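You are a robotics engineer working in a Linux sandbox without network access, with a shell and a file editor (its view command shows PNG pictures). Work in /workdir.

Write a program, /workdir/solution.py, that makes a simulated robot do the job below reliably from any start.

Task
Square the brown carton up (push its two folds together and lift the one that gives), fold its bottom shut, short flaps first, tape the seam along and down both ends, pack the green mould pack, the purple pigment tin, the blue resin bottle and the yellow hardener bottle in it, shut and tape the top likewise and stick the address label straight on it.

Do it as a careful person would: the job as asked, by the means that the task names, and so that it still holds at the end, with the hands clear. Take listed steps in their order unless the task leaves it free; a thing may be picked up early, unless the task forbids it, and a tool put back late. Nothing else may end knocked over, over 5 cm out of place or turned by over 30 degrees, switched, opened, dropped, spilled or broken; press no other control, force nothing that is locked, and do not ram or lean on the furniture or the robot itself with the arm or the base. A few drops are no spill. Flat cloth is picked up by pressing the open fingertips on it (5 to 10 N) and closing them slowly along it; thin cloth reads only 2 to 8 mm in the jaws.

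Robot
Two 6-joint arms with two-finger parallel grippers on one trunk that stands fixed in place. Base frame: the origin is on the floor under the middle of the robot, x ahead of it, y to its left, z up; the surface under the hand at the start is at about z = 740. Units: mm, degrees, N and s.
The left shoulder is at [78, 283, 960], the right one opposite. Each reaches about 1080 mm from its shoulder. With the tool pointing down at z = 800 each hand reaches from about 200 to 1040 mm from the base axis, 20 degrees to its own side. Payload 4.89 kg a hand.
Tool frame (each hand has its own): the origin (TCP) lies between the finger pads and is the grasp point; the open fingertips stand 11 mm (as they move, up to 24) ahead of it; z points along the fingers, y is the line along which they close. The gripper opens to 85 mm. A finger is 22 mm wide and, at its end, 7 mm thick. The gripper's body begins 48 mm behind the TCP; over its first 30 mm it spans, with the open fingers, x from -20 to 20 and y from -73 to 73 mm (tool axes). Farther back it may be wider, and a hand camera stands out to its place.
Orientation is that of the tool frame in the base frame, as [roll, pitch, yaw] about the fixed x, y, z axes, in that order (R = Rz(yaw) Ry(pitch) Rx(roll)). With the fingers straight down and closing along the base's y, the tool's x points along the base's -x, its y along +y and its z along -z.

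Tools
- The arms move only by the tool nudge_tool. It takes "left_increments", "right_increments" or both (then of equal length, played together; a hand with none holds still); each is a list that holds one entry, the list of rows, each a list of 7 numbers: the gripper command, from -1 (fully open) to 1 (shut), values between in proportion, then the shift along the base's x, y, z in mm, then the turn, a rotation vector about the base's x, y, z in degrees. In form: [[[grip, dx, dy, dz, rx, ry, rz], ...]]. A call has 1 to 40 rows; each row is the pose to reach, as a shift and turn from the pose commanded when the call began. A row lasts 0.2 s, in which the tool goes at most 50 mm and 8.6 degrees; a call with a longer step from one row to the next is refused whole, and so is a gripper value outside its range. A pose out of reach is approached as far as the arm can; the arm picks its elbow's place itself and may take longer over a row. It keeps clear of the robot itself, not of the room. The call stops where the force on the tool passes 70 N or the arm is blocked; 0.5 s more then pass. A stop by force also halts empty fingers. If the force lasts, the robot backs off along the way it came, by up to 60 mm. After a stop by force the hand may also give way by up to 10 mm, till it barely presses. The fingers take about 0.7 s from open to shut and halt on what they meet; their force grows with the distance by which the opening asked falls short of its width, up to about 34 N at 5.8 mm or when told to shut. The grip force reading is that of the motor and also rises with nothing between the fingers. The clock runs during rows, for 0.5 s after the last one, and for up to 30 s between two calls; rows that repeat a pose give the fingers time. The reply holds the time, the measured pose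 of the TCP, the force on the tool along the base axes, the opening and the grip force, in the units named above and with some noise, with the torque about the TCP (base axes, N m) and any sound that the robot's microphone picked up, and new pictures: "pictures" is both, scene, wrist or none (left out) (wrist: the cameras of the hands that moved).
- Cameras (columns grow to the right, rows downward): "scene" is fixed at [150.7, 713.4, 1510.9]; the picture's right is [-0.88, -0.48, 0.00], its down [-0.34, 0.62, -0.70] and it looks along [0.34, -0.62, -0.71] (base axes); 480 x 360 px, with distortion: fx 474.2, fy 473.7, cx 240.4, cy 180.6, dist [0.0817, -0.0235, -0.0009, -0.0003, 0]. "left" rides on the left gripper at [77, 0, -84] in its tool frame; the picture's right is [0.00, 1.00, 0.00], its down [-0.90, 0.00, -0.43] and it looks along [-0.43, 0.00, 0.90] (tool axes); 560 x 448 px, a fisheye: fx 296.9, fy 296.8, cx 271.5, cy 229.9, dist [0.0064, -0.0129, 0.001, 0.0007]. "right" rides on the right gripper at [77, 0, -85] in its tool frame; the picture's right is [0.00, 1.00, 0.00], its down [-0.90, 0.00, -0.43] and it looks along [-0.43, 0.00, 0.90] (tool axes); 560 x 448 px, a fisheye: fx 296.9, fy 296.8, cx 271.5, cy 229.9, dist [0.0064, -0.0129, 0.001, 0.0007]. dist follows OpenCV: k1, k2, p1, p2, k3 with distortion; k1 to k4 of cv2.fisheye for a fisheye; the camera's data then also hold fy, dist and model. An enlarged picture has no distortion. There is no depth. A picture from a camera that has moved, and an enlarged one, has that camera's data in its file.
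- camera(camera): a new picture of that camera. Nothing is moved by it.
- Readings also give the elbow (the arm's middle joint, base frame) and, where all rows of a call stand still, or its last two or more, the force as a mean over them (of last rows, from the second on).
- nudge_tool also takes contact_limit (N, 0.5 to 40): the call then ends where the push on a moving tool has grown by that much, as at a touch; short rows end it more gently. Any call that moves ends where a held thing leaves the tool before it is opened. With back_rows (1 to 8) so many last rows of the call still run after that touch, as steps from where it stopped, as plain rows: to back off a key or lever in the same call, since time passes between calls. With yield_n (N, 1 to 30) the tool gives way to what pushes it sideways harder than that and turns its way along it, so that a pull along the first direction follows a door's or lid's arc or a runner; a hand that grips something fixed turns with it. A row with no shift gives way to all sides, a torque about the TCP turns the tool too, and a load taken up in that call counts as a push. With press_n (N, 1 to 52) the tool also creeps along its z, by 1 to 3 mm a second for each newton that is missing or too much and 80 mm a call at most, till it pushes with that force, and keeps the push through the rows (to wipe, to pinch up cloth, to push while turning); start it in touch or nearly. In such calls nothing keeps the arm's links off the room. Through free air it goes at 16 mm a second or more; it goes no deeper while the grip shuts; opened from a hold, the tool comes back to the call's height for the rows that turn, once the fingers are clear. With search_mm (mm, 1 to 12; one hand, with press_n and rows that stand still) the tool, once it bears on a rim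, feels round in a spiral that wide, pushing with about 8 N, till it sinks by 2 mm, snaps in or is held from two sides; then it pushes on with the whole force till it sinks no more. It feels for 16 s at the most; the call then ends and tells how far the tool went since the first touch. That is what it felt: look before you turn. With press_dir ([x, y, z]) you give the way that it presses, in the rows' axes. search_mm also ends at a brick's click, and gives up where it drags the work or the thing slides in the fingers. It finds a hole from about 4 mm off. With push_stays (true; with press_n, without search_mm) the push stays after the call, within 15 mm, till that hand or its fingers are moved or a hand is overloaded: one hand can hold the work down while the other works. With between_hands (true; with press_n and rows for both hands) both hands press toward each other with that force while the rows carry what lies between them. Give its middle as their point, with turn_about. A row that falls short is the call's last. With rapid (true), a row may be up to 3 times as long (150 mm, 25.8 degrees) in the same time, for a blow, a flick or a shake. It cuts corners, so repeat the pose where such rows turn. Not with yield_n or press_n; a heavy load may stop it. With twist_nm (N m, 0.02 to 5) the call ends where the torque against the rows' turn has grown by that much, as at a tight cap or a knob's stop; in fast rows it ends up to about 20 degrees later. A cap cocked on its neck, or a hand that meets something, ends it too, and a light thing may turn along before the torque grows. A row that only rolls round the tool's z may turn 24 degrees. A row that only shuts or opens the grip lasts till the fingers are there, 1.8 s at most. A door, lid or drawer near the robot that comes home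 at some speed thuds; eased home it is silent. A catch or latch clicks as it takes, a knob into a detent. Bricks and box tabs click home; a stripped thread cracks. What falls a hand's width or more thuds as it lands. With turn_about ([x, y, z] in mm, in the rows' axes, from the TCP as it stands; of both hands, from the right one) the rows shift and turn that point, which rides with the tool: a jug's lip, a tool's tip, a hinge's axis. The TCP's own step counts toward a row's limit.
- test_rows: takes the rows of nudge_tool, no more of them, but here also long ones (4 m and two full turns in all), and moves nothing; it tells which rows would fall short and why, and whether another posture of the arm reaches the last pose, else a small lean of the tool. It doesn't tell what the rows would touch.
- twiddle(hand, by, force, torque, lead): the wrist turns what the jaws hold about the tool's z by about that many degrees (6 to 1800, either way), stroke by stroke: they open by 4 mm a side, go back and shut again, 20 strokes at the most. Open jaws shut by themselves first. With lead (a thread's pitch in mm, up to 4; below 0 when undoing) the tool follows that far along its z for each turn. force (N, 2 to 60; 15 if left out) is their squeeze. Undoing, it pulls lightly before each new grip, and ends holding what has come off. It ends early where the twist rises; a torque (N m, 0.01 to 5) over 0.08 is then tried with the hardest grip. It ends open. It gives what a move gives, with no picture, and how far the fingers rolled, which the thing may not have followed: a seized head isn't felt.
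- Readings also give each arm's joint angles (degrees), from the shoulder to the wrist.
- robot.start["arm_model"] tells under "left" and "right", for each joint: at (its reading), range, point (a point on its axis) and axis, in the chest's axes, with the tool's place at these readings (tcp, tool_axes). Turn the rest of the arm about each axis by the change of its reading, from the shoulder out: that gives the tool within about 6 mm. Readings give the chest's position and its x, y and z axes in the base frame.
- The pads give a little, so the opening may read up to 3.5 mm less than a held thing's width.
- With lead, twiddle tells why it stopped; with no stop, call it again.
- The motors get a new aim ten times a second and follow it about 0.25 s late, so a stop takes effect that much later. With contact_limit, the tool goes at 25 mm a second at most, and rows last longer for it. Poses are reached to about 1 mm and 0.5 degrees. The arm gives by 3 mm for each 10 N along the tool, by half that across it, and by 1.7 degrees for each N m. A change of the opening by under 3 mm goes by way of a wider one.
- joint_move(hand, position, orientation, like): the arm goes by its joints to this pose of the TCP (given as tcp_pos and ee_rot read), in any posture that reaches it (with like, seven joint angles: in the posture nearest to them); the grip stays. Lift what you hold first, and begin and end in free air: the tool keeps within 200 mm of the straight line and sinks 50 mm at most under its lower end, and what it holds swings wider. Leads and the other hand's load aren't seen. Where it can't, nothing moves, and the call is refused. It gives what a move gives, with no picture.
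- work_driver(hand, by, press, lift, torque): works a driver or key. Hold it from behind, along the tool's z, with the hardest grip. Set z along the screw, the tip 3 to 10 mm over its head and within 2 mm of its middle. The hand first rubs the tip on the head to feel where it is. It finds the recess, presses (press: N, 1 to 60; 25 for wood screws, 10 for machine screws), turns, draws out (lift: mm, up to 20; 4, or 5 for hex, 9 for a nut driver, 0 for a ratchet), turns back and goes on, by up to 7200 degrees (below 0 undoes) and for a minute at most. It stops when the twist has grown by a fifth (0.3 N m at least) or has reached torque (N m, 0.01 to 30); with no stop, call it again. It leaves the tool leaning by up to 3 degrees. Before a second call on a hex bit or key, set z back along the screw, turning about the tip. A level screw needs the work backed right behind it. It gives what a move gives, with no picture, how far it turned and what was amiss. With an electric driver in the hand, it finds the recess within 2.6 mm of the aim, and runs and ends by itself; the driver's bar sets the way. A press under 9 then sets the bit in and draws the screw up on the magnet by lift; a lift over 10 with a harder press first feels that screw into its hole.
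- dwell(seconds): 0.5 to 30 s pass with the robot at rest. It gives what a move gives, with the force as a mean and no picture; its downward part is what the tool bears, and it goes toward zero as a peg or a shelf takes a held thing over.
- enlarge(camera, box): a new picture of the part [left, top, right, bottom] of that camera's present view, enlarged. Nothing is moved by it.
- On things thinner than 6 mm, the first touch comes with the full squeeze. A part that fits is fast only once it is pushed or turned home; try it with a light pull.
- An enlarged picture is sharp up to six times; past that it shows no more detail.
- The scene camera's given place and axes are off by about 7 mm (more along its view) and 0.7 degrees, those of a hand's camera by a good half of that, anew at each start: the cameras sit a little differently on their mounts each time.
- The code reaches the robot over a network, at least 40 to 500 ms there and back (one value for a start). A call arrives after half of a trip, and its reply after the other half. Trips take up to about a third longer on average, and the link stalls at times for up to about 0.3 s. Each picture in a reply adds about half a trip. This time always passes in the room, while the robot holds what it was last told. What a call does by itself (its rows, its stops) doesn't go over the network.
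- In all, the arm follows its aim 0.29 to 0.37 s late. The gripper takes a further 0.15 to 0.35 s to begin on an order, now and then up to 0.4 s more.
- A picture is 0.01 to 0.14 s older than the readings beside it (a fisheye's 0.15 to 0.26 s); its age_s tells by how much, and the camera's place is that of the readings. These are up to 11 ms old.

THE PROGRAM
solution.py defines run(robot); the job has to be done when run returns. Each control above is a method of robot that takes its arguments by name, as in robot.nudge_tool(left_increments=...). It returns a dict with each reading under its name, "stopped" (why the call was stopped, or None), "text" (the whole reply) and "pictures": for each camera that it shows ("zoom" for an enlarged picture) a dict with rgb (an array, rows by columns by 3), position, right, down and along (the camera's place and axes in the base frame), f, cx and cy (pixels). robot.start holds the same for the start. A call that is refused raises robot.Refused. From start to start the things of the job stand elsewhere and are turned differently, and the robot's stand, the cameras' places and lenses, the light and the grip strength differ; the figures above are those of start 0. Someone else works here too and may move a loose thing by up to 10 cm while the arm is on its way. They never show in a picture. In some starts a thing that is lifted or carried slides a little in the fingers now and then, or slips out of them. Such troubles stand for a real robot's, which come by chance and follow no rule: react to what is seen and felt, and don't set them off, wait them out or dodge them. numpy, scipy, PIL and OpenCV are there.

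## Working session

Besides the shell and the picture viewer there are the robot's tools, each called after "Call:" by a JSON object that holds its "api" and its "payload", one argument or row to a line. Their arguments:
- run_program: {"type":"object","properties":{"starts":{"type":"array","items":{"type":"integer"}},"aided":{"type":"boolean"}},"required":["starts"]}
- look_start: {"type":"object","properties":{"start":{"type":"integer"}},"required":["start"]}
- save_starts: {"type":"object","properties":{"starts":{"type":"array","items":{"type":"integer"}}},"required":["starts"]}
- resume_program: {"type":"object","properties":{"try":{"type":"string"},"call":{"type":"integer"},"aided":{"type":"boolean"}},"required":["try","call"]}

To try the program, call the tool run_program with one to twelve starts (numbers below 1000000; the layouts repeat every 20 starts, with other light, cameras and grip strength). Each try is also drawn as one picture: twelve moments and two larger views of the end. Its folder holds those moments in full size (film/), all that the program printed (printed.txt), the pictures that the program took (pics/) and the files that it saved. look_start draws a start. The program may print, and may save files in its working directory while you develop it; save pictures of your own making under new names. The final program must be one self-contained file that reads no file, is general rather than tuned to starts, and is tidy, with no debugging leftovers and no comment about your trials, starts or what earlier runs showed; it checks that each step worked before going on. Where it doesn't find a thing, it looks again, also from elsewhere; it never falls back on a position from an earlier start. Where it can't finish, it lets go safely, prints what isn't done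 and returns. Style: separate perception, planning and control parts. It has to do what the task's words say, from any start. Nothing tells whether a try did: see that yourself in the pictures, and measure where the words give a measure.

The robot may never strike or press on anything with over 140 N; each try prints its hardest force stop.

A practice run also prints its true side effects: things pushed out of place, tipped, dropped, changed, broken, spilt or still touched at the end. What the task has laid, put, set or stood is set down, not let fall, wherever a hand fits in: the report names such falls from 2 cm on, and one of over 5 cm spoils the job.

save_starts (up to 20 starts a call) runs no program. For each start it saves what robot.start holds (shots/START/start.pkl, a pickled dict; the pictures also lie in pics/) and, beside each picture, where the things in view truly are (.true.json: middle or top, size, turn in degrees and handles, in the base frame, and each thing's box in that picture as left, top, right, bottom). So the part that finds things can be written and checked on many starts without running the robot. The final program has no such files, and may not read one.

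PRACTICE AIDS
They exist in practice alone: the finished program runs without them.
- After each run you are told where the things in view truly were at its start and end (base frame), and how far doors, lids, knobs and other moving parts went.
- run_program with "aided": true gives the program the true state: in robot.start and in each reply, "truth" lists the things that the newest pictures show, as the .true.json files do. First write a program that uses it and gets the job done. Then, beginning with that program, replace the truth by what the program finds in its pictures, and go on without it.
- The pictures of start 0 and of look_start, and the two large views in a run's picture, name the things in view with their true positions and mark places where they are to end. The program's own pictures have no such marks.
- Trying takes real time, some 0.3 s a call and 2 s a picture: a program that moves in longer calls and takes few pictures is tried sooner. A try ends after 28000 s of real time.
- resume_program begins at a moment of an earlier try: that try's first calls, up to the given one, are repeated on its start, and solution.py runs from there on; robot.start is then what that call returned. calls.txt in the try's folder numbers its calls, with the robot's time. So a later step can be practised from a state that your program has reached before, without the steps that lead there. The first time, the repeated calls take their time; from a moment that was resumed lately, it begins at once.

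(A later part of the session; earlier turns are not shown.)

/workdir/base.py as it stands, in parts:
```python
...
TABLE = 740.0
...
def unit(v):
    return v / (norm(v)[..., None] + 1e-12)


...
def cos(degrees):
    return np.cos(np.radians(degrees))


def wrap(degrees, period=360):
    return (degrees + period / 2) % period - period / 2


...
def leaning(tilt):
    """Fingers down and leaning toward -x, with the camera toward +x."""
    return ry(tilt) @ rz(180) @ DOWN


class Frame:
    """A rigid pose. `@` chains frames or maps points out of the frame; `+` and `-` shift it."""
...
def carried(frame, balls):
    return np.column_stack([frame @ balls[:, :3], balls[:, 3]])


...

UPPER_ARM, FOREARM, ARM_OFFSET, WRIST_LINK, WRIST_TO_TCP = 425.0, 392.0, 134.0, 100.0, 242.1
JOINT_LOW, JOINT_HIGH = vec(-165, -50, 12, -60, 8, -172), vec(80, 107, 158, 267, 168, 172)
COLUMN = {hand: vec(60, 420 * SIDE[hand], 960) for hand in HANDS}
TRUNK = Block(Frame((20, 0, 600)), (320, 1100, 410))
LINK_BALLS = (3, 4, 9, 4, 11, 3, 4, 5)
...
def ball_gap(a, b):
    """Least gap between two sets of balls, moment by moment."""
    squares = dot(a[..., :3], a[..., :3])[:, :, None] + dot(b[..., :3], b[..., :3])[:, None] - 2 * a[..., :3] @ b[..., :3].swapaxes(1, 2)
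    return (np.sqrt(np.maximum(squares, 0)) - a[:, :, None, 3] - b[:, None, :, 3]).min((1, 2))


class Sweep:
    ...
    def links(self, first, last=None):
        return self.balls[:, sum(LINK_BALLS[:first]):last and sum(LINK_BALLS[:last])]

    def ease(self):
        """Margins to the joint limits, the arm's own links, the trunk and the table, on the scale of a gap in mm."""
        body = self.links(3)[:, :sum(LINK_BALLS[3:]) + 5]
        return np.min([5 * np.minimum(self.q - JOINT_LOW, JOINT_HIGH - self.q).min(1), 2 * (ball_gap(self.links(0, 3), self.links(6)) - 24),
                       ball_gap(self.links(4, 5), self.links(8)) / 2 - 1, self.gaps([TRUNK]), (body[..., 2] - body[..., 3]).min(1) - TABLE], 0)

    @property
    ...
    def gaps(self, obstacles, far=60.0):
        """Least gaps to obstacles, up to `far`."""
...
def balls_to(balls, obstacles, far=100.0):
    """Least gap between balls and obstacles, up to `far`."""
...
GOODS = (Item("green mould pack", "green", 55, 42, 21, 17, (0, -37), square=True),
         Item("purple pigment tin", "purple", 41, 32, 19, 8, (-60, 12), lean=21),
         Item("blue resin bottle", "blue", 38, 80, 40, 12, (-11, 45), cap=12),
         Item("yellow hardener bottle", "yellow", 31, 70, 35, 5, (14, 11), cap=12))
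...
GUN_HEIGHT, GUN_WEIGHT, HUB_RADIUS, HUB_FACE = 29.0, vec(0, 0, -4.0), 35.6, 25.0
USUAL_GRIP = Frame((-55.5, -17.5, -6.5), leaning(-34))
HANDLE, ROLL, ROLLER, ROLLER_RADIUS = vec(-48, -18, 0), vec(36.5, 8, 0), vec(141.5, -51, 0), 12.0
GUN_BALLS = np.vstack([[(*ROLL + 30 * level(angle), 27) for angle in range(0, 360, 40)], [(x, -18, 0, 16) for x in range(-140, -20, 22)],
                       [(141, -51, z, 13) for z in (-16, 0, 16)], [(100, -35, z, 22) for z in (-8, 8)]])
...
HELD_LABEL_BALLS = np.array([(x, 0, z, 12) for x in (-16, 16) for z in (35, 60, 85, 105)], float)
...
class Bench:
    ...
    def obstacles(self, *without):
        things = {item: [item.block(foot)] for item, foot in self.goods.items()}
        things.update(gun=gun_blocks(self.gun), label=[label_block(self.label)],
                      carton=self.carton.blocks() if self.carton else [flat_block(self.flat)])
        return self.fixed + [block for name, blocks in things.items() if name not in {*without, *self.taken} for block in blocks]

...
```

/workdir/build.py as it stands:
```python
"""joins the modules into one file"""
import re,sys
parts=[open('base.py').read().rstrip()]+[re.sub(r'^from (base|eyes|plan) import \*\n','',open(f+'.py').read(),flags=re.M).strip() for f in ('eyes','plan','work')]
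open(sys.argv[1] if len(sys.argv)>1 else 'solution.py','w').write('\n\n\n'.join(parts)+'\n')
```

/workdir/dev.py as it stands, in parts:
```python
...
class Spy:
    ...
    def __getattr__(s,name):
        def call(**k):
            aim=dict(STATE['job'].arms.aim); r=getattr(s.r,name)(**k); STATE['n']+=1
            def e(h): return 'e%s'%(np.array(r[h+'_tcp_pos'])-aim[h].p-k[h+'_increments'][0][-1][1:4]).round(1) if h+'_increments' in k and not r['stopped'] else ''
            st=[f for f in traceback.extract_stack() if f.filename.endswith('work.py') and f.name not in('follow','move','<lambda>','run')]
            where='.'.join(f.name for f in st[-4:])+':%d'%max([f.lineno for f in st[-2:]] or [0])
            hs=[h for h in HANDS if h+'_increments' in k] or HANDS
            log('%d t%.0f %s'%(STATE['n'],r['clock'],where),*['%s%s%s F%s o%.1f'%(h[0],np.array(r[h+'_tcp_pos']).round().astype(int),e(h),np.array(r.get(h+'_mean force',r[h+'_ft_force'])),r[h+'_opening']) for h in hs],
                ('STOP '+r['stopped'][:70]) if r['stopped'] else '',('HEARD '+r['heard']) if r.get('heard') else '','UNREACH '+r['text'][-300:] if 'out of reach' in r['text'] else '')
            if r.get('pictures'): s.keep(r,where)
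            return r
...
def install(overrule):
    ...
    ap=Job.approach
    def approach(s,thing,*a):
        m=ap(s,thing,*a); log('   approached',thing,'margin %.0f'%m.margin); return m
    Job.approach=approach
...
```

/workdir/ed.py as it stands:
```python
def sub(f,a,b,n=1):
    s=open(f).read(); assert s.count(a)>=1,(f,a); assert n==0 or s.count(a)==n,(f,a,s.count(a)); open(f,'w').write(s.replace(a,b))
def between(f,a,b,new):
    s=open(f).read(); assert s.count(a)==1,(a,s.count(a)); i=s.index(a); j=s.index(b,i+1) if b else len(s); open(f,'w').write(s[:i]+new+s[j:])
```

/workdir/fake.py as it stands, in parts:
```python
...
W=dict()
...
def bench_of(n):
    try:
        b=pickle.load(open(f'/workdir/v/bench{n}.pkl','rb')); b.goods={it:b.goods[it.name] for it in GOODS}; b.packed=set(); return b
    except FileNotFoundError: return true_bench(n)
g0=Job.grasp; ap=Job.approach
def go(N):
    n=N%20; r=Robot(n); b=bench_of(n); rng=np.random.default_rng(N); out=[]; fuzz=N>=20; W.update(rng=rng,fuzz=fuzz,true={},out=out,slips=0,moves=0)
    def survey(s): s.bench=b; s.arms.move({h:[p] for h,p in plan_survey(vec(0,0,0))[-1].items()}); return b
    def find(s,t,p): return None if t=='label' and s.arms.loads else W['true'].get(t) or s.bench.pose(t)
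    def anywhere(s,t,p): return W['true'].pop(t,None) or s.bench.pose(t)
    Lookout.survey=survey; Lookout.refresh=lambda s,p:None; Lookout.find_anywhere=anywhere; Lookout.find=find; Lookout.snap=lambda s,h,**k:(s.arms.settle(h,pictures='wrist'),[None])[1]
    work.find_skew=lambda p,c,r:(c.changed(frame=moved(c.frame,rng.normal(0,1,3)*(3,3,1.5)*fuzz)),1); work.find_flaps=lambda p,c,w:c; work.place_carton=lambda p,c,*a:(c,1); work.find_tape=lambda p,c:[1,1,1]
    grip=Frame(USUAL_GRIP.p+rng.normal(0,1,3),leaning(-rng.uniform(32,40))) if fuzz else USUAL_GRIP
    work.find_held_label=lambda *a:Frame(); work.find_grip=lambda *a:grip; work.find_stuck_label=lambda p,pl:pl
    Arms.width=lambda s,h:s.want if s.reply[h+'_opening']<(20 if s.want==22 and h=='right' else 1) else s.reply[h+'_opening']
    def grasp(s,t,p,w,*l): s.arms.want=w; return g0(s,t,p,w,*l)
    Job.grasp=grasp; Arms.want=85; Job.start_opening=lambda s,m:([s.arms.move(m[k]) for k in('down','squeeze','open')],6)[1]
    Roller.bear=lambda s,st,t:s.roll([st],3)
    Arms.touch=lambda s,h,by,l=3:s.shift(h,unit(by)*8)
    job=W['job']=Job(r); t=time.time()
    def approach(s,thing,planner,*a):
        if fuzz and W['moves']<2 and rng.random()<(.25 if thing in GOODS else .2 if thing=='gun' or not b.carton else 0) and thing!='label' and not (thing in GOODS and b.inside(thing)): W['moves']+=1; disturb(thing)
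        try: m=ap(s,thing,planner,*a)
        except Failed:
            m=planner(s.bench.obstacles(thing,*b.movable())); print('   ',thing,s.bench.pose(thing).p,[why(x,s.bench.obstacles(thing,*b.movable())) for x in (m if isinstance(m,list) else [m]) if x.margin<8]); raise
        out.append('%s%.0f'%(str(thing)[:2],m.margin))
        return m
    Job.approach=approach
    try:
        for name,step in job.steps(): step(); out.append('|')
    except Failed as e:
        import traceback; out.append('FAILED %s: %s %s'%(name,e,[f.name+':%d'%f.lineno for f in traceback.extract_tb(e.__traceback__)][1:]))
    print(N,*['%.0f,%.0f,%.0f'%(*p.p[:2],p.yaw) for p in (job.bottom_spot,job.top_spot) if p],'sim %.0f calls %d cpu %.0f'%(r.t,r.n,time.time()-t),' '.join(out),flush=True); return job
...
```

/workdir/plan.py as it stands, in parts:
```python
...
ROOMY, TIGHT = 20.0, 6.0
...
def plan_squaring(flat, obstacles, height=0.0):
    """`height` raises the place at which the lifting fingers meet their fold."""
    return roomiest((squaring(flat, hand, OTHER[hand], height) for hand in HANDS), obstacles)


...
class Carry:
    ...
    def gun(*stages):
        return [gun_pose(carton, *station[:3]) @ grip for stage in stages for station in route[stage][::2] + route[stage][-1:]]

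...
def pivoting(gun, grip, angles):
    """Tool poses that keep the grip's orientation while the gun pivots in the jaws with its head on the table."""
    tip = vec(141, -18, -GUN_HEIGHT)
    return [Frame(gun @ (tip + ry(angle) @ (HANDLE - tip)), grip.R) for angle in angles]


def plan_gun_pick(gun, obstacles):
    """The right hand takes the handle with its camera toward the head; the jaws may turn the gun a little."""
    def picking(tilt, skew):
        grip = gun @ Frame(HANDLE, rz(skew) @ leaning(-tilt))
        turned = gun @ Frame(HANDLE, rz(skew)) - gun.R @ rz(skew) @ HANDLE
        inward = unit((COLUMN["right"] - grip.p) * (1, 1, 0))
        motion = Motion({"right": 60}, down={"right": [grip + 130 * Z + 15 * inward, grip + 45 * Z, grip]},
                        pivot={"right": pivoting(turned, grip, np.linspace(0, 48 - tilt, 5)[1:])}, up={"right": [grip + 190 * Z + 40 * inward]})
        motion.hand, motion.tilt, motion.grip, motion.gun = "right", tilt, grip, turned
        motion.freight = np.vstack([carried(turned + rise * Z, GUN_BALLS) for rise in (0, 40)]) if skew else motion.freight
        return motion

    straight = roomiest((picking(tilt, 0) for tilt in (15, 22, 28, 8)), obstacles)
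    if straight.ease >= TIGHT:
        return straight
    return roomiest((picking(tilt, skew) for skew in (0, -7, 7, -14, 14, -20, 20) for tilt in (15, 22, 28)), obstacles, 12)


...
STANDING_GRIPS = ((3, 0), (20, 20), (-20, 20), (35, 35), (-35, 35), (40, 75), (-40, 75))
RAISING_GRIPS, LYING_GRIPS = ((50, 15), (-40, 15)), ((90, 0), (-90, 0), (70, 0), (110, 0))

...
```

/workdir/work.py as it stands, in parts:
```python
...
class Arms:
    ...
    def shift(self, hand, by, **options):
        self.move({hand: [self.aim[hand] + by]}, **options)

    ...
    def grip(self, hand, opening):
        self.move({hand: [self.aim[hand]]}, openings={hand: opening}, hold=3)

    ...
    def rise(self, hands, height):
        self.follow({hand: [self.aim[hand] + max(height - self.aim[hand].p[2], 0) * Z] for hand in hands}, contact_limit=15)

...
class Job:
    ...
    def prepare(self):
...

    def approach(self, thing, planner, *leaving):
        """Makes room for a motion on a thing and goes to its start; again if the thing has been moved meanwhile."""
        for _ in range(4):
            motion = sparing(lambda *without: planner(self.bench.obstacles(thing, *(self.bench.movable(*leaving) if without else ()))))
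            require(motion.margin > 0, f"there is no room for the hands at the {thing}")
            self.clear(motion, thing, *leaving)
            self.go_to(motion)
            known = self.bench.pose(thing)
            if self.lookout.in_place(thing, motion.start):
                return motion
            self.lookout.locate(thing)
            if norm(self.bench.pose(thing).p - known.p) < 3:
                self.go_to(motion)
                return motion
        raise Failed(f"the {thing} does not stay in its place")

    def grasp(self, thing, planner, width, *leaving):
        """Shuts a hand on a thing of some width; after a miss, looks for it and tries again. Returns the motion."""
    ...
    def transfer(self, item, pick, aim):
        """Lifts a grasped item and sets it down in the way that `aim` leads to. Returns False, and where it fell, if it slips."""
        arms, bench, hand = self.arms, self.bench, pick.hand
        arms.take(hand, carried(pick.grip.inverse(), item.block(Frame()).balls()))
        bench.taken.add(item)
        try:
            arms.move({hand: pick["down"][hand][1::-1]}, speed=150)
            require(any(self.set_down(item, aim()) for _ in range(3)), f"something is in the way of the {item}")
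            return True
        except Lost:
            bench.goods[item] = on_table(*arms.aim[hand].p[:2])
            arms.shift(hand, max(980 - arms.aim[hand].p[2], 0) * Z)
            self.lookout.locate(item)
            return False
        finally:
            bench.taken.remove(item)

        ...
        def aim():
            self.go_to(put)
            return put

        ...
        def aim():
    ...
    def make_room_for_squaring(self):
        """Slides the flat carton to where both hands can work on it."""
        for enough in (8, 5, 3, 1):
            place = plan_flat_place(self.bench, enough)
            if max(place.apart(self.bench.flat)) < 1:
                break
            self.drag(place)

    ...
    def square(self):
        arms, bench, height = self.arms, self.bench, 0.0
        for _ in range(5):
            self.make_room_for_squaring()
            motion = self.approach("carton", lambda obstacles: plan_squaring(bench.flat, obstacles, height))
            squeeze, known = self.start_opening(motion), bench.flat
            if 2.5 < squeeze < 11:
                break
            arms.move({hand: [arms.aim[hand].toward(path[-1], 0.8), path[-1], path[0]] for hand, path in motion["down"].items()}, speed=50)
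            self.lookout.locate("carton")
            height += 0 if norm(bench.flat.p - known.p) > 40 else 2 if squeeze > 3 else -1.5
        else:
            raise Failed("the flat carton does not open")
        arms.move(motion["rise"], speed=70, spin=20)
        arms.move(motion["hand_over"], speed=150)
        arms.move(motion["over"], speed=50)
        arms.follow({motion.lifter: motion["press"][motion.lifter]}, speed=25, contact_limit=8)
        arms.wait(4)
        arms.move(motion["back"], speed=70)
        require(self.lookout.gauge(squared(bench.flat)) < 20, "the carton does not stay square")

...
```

```bash
cd /workdir && pkill -f fake.py; cat > e1.py <<'E'
from ed import *
sub('base.py','''        body = self.links(3)[:, :sum(LINK_BALLS[3:]) + 5]
        return np.min([5 * np.minimum(self.q - JOINT_LOW, JOINT_HIGH - self.q).min(1), 2 * (ball_gap(self.links(0, 3), self.links(6)) - 24),
                       ball_gap(self.links(4, 5), self.links(8)) / 2 - 1, self.gaps([TRUNK]), (body[..., 2] - body[..., 3]).min(1) - TABLE], 0)
''','''        body, span = self.links(3)[:, :sum(LINK_BALLS[3:]) + 5], (UPPER_ARM + FOREARM) * cos(self.q[:, 2] / 2)
        return np.min([5 * np.minimum(self.q - JOINT_LOW, JOINT_HIGH - self.q).min(1), (LONGEST_SPAN - span) / 3,
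                       2 * (ball_gap(self.links(0, 3), self.links(6)) - 24), ball_gap(self.links(4, 5), self.links(8)) / 2 - 1,
                       self.gaps([TRUNK]), (body[..., 2] - body[..., 3]).min(1) - TABLE], 0)
''')
sub('base.py','''WRIST_TO_TCP = 425.0, 392.0, 134.0, 100.0, 242.1''','''WRIST_TO_TCP, LONGEST_SPAN = 425.0, 392.0, 134.0, 100.0, 242.1, 812.5''')
sub('base.py','''USUAL_GRIP = Frame((-55.5, -17.5, -6.5), leaning(-34))''','''USUAL_GRIP = Frame((-54.5, -17.5, -5.5), leaning(-35.5))''')
sub('plan.py','''        inward = unit((COLUMN["right"] - grip.p) * (1, 1, 0))
''','''        inward, pivot = unit((COLUMN["right"] - grip.p) * (1, 1, 0)), pivoting(turned, grip, np.linspace(0, 32 - tilt, 3)[1:])
''')
sub('plan.py','''pivot={"right": pivoting(turned, grip, np.linspace(0, 48 - tilt, 5)[1:])}''','''pivot={"right": [*pivot, pivot[-1] + 55 * Z]}''')
sub('plan.py','''    if straight.ease >= TIGHT:
''','''    if straight.ease >= TIGHT and straight.margin > 3:
''')
sub('plan.py','''RAISING_GRIPS, LYING_GRIPS = ((50, 15), (-40, 15)), ((90, 0), (-90, 0), (70, 0), (110, 0))''','''RAISING_GRIPS = ((50, 15), (-40, 15))
LYING_GRIPS = [(side * tilt, slope) for tilt, slope in ((90, 0), (70, 0), (110, 0), (130, 40), (145, 65), (35, 65)) for side in (1, -1)]''')
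sub('work.py','''            arms.shift(hand, max(980 - arms.aim[hand].p[2], 0) * Z)
''','''            arms.rise([hand], 960)
''')
sub('work.py','''    def approach(self, thing, planner, *leaving):
        """Makes room for a motion on a thing and goes to its start; again if the thing has been moved meanwhile."""
        for _ in range(4):
''','''    def approach(self, thing, planner, *leaving, prepare=lambda: None):
        """Makes room for a motion on a thing and goes to its start; again if the thing has been moved meanwhile."""
        for _ in range(4):
            prepare()
''')
sub('work.py','''            self.make_room_for_squaring()
            motion = self.approach("carton", lambda obstacles: plan_squaring(bench.flat, obstacles, height))
''','''            motion = self.approach("carton", lambda obstacles: plan_squaring(bench.flat, obstacles, height), prepare=self.make_room_for_squaring)
''')
sub('dev.py','''    def approach(s,thing,*a):
        m=ap(s,thing,*a);''','''    def approach(s,thing,*a,**k):
        m=ap(s,thing,*a,**k);''')
sub('dev.py',"""'UNREACH '+r['text'][-300:] if""","""'UNREACH '+r['text'][max(0,r['text'].index('out of reach')-30):][:200].replace('\\n',' ') if""")
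sub('fake.py','def approach(s,thing,planner,*a):','def approach(s,thing,planner,*a,**k):')
sub('fake.py','m=ap(s,thing,planner,*a)','m=ap(s,thing,planner,*a,**k)')
sub('fake.py',"if v<0:","if v<0 and not (name=='fixed' and 'label' not in job.bench.taken and job.arms.loads.get('right') is HELD_LABEL_BALLS):")
sub('fake.py',"""    def grasp(s,t,p,w,*l): s.arms.want=w; return g0(s,t,p,w,*l)""","""    def grasp(s,t,p,w,*l):
        def p2(ob): s.arms.want=w; return p(ob)
        before=s.arms.want; s.arms.want=w; W.setdefault('stack',[]).append(w); m=g0(s,t,p2,w,*l); W['stack'].pop(); return m""")
sub('fake.py',"""        out.append('%s%.0f'%(str(thing)[:2],m.margin))""","""        out.append('%s%.0f'%(str(thing)[:2],m.margin)); s.arms.want=thing.width if thing in GOODS else 22 if thing=='gun' else s.arms.want""")
sub('fake.py',"rng.uniform(32,40)","rng.uniform(32,39)")
E
python3 e1.py; cat > t2.py <<'E'
from fake import *
for n in range(20):
    b=bench_of(n); m=plan_gun_pick(b.gun,b.obstacles('gun','carton',*GOODS))
    print(n,b.gun.p[:2],round(b.gun.yaw),'tilt',m.tilt,'skew %.0f'%wrap(m.gun.yaw-b.gun.yaw),'margin %.0f'%m.margin,'gun to fixed %.0f'%balls_to(carried(b.gun,GUN_BALLS),b.fixed),os.path.exists(f'v/bench{n}.pkl') if (os:=__import__('os')) else 0)
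E
OMP_NUM_THREADS=1 python3 t2.py;  export OMP_NUM_THREADS=1; (python3 fake.py $(seq 0 2 18) > v/f0.txt 2>&1 &) ; timeout 560 python3 fake.py $(seq 1 2 19) > v/f1.txt 2>&1; cat v/f0.txt v/f1.txt | cut -c1-300
```

```text
0 [463.5 332.5] -2 tilt 15 skew 0 margin 45 gun to fixed 18 True
1 [537.  262.5] -1 tilt 15 skew 0 margin 45 gun to fixed 18 True
2 [539.2 377.2] 1 tilt 15 skew 0 margin 27 gun to fixed 89 True
3 [503. 263.] 3 tilt 15 skew 0 margin 45 gun to fixed 40 False
4 [445.  231.2] -4 tilt 15 skew 0 margin 45 gun to fixed 36 True
5 [590. 364.] -3 tilt 22 skew 0 margin 30 gun to fixed -18 False
6 [388.  260.5] -1 tilt 15 skew 0 margin 45 gun to fixed 100 True
7 [381.  246.2] 1 tilt 15 skew 0 margin 45 gun to fixed 98 True
8 [459. 393.] 3 tilt 15 skew 0 margin 41 gun to fixed 98 False
9 [411. 333.] 0 tilt 15 skew 0 margin 45 gun to fixed 61 False
10 [471. 333.] -5 tilt 15 skew 0 margin 45 gun to fixed 98 False
11 [474.5 238.8] 50 tilt 15 skew 7 margin 26 gun to fixed 65 True
12 [420. 328.] -3 tilt 15 skew 0 margin 45 gun to fixed 100 False
13 [557.2 433. ] 6 tilt 28 skew 0 margin 19 gun to fixed 28 True
14 [502. 434.] -2 tilt 28 skew 0 margin 20 gun to fixed 31 False
15 [543.8 326. ] 1 tilt 15 skew 0 margin 45 gun to fixed 80 True
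16 [525.8 336.2] 35 tilt 15 skew 0 margin 45 gun to fixed 37 True
17 [501. 316.] -3 tilt 15 skew 0 margin 45 gun to fixed 47 False
18 [596. 379.] 8 tilt 22 skew 0 margin 32 gun to fixed -16 False
19 [438. 232.] -6 tilt 15 skew 0 margin 45 gun to fixed 100 False
0 415,55,0 465,55,0 sim 789 calls 376 cpu 29 pu15 bl25 ye28 | ca45 ca15 | ca21 ca45 | ca26 ca45 | gu36 ca38 | ca25 ca17 | ca32 | gr31 | pu19 | bl23 | ye21 | ca26 ca27 | gu45 ca16 | la40 ca13 |
2 465,55,0 515,55,0 sim 773 calls 368 cpu 19 ye26 gr30 | ca21 | ca34 ca38 ca37 | ca26 ca45 | gu27 ca38 | ca31 ca20 | ca45 | gr22 | pu29 | bl13 | ye23 | ca26 ca45 | gu27 ca38 | la39 ca20 |
4 440,-20,-15 440,30,0 sim 778 calls 368 cpu 43 gr24 ye15 | ca10 | ca26 ca33 ca45 | ca26 ca45 | gu17 ca38 | ca37 ca26 | ca45 | gr14 | pu21 | bl8 | ye28 | ca22 ca45 | gu45 ca11 | la40 ca12 |
6 490,30,0 490,30,0 sim 816 calls 379 cpu 30 bl45 gr9 | ca6 ca24 | ca18 ca25 ca18 | ca26 ca45 | gu21 ca38 | ca33 ca26 | ca45 | gr27 | pu21 | bl22 | ye45 | ca26 ca43 | gu45 ca14 | la16 ca19 |
8 415,55,0 490,55,0 sim 755 calls 356 cpu 23 bl27 ye35 | ca10 | ca35 ca45 | ca26 ca45 | gu41 ca38 | ca44 ca17 | ca26 | gr28 | pu6 | bl20 | ye24 | ca26 ca32 | gu41 ca38 | la31 ca16 |
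10 515,30,0 515,30,0 sim 797 calls 376 cpu 24 pu20 bl40 gr19 | ca42 ca26 | ca23 ca21 | ca26 ca45 | gu45 ca38 | ca34 ca17 | ca43 | gr12 | pu21 | bl23 | ye30 | ca26 ca45 | gu45 ca35 | la26 ca23 |
12 515,30,0 515,30,0 sim 781 calls 365 cpu 15 gr27 ye21 | ca32 ca20 | ca31 ca21 | ca26 ca45 | gu45 ca22 | ca25 ca21 | ca45 | gr20 | pu29 | bl16 | ye21 | ca26 ca45 | gu45 ca38 | la41 ca23 |
14 490,105,0 490,80,0 sim 820 calls 386 cpu 41 gr22 pu23 bl36 ye45 | ca19 | ca45 ca39 | ca18 ca45 | gu20 ca38 | ca26 ca16 | ca44 | gr25 | pu23 | bl23 | ye20 | ca26 ca45 | gu20 ca32 | la38 ca14 |
16 565,55,15 565,30,0 sim 701 calls 326 cpu 5 | ca40 | ca38 ca35 | ca26 ca45 | gu11 ca26 | ca41 ca36 | ca45 | gr20 | pu21 | bl26 | ye23 | ca21 ca45 | gu45 ca38 | la27 ca24 |
18 515,80,0 515,130,0 sim 796 calls 376 cpu 15 gr23 bl23 | ca25 ca17 | ca24 ca34 | ca16 ca45 | gu14 !fixed-25@lift_gun:620 !fixed-19@lift_gun:621 !fixed-10@lift_gun:622 ca38 !fixed-19@return_gun:635 !fixed-26@return_gun:636 | ca30 ca30 | ca45 | ye27 gr28 | pu29 | bl38 | ye27 | ca13 ca45 | gu32 !fixe
1 465,30,-15 515,55,0 sim 761 calls 362 cpu 41 gr29 bl25 | ca25 ca25 | ca22 ca45 | ca26 ca45 | gu9 ca38 | ca30 ca20 | ca45 | gr28 | pu21 | bl21 | ye17 | ca26 ca45 | gu45 ca32 | la25 ca20 |
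3 515,5,0 515,30,0 sim 748 calls 348 cpu 10 pu21 | ca30 ca21 | ca21 ca24 | ca21 ca45 | gu18 ca21 | ca23 ca19 | ca45 | gr29 | pu22 | bl10 | ye30 | ca26 ca45 | gu45 ca23 | la24 ca23 |
5 515,55,0 515,55,0 sim 759 calls 354 cpu 20 ye22 bl11 | ca15 | ca23 ca29 | ca25 ca45 | gu23 !fixed-20@lift_gun:620 !fixed-8@lift_gun:621 ca38 !fixed-18@return_gun:635 !fixed-17@return_gun:636 | ca32 ca29 | ca45 | gr19 | pu7 | bl28 | ye15 | ca26 ca45 | gu30 !fixed-20@lift_gun:620 !fixed-8@lift_gun:6
7 465,30,0 440,30,0 sim 731 calls 341 cpu 33 gr21 | ca16 | ca16 ca26 | ca26 ca45 | gu26 ca35 | ca18 ca22 | ca45 | gr22 | pu38 | bl20 | ye30 | ca22 ca45 | gu45 ca11 | la33 ca12 |
    carton [490.  80. 856.] []
9 490,80,0 490,80,0 sim 214 calls 98 cpu 37 bl44 ye26 | ca13 | ca22 ca45 | ca26 ca45 | gu23 FAILED tape its bottom: there is no free way for the hands ['tape:704', 'lay_strip:661', 'aim_gun:651', 'approach:81', 'approach:361', 'go_to:352', 'go_to:134', 'travel:126', 'plan_trip:140']
11 565,55,15 565,30,0 sim 801 calls 372 cpu 36 gr28 pu45 bl26 | ca28 | ca33 ca35 | ca26 ca45 | gu13 ca26 | ca39 ca36 | ca45 | gr26 | pu26 | bl20 | ye22 | ca21 ca45 | gu26 ca38 | la24 ca24 |
13 540,130,15 515,180,15 sim 821 calls 392 cpu 52 gr35 pu20 bl23 ye45 | ca20 ca19 | ca18 ca27 | ca25 ca45 | gu17 ca22 | ca11 ca10 | ca45 | gr11 | pu24 | bl20 | ye45 | ca10 ca45 | gu19 ca33 | la10 ca45 |
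15 515,30,0 515,30,0 sim 773 calls 362 cpu 23 gr25 | ca6 ca16 | ca8 ca19 ca34 | ca26 ca45 | gu36 ca38 | ca18 ca23 | ca34 | gr19 | pu14 | bl28 | ye42 | ca26 ca24 | gu45 ca38 | la38 ca23 |
17 465,30,0 465,30,0 sim 745 calls 348 cpu 10 ye33 | ca17 ca19 | ca26 ca38 | ca26 ca45 | gu41 ca38 | ca33 ca28 | ca45 | gr24 | pu8 | bl25 | ye20 | ca26 ca45 | gu45 ca18 | la39 ca15 |
19 515,30,0 515,30,0 sim 772 calls 363 cpu 33 gr21 bl30 | ca20 ca21 | ca16 ca21 | ca26 ca45 | gu32 ca38 | ca30 ca17 | ca29 | gr14 | pu45 | bl32 | ye20 | ca26 ca40 | gu45 ca38 | la42 ca23 |
```

```bash
cd /workdir && wc -l base.py eyes.py plan.py work.py dev.py fake.py build.py && ls runs | tail -5
```

```text
   525 base.py
   633 eyes.py
   726 plan.py
   777 work.py
   114 dev.py
    93 fake.py
     4 build.py
  2872 total
048_start26
048_start27
048_start35
049_start0
050_start0
```

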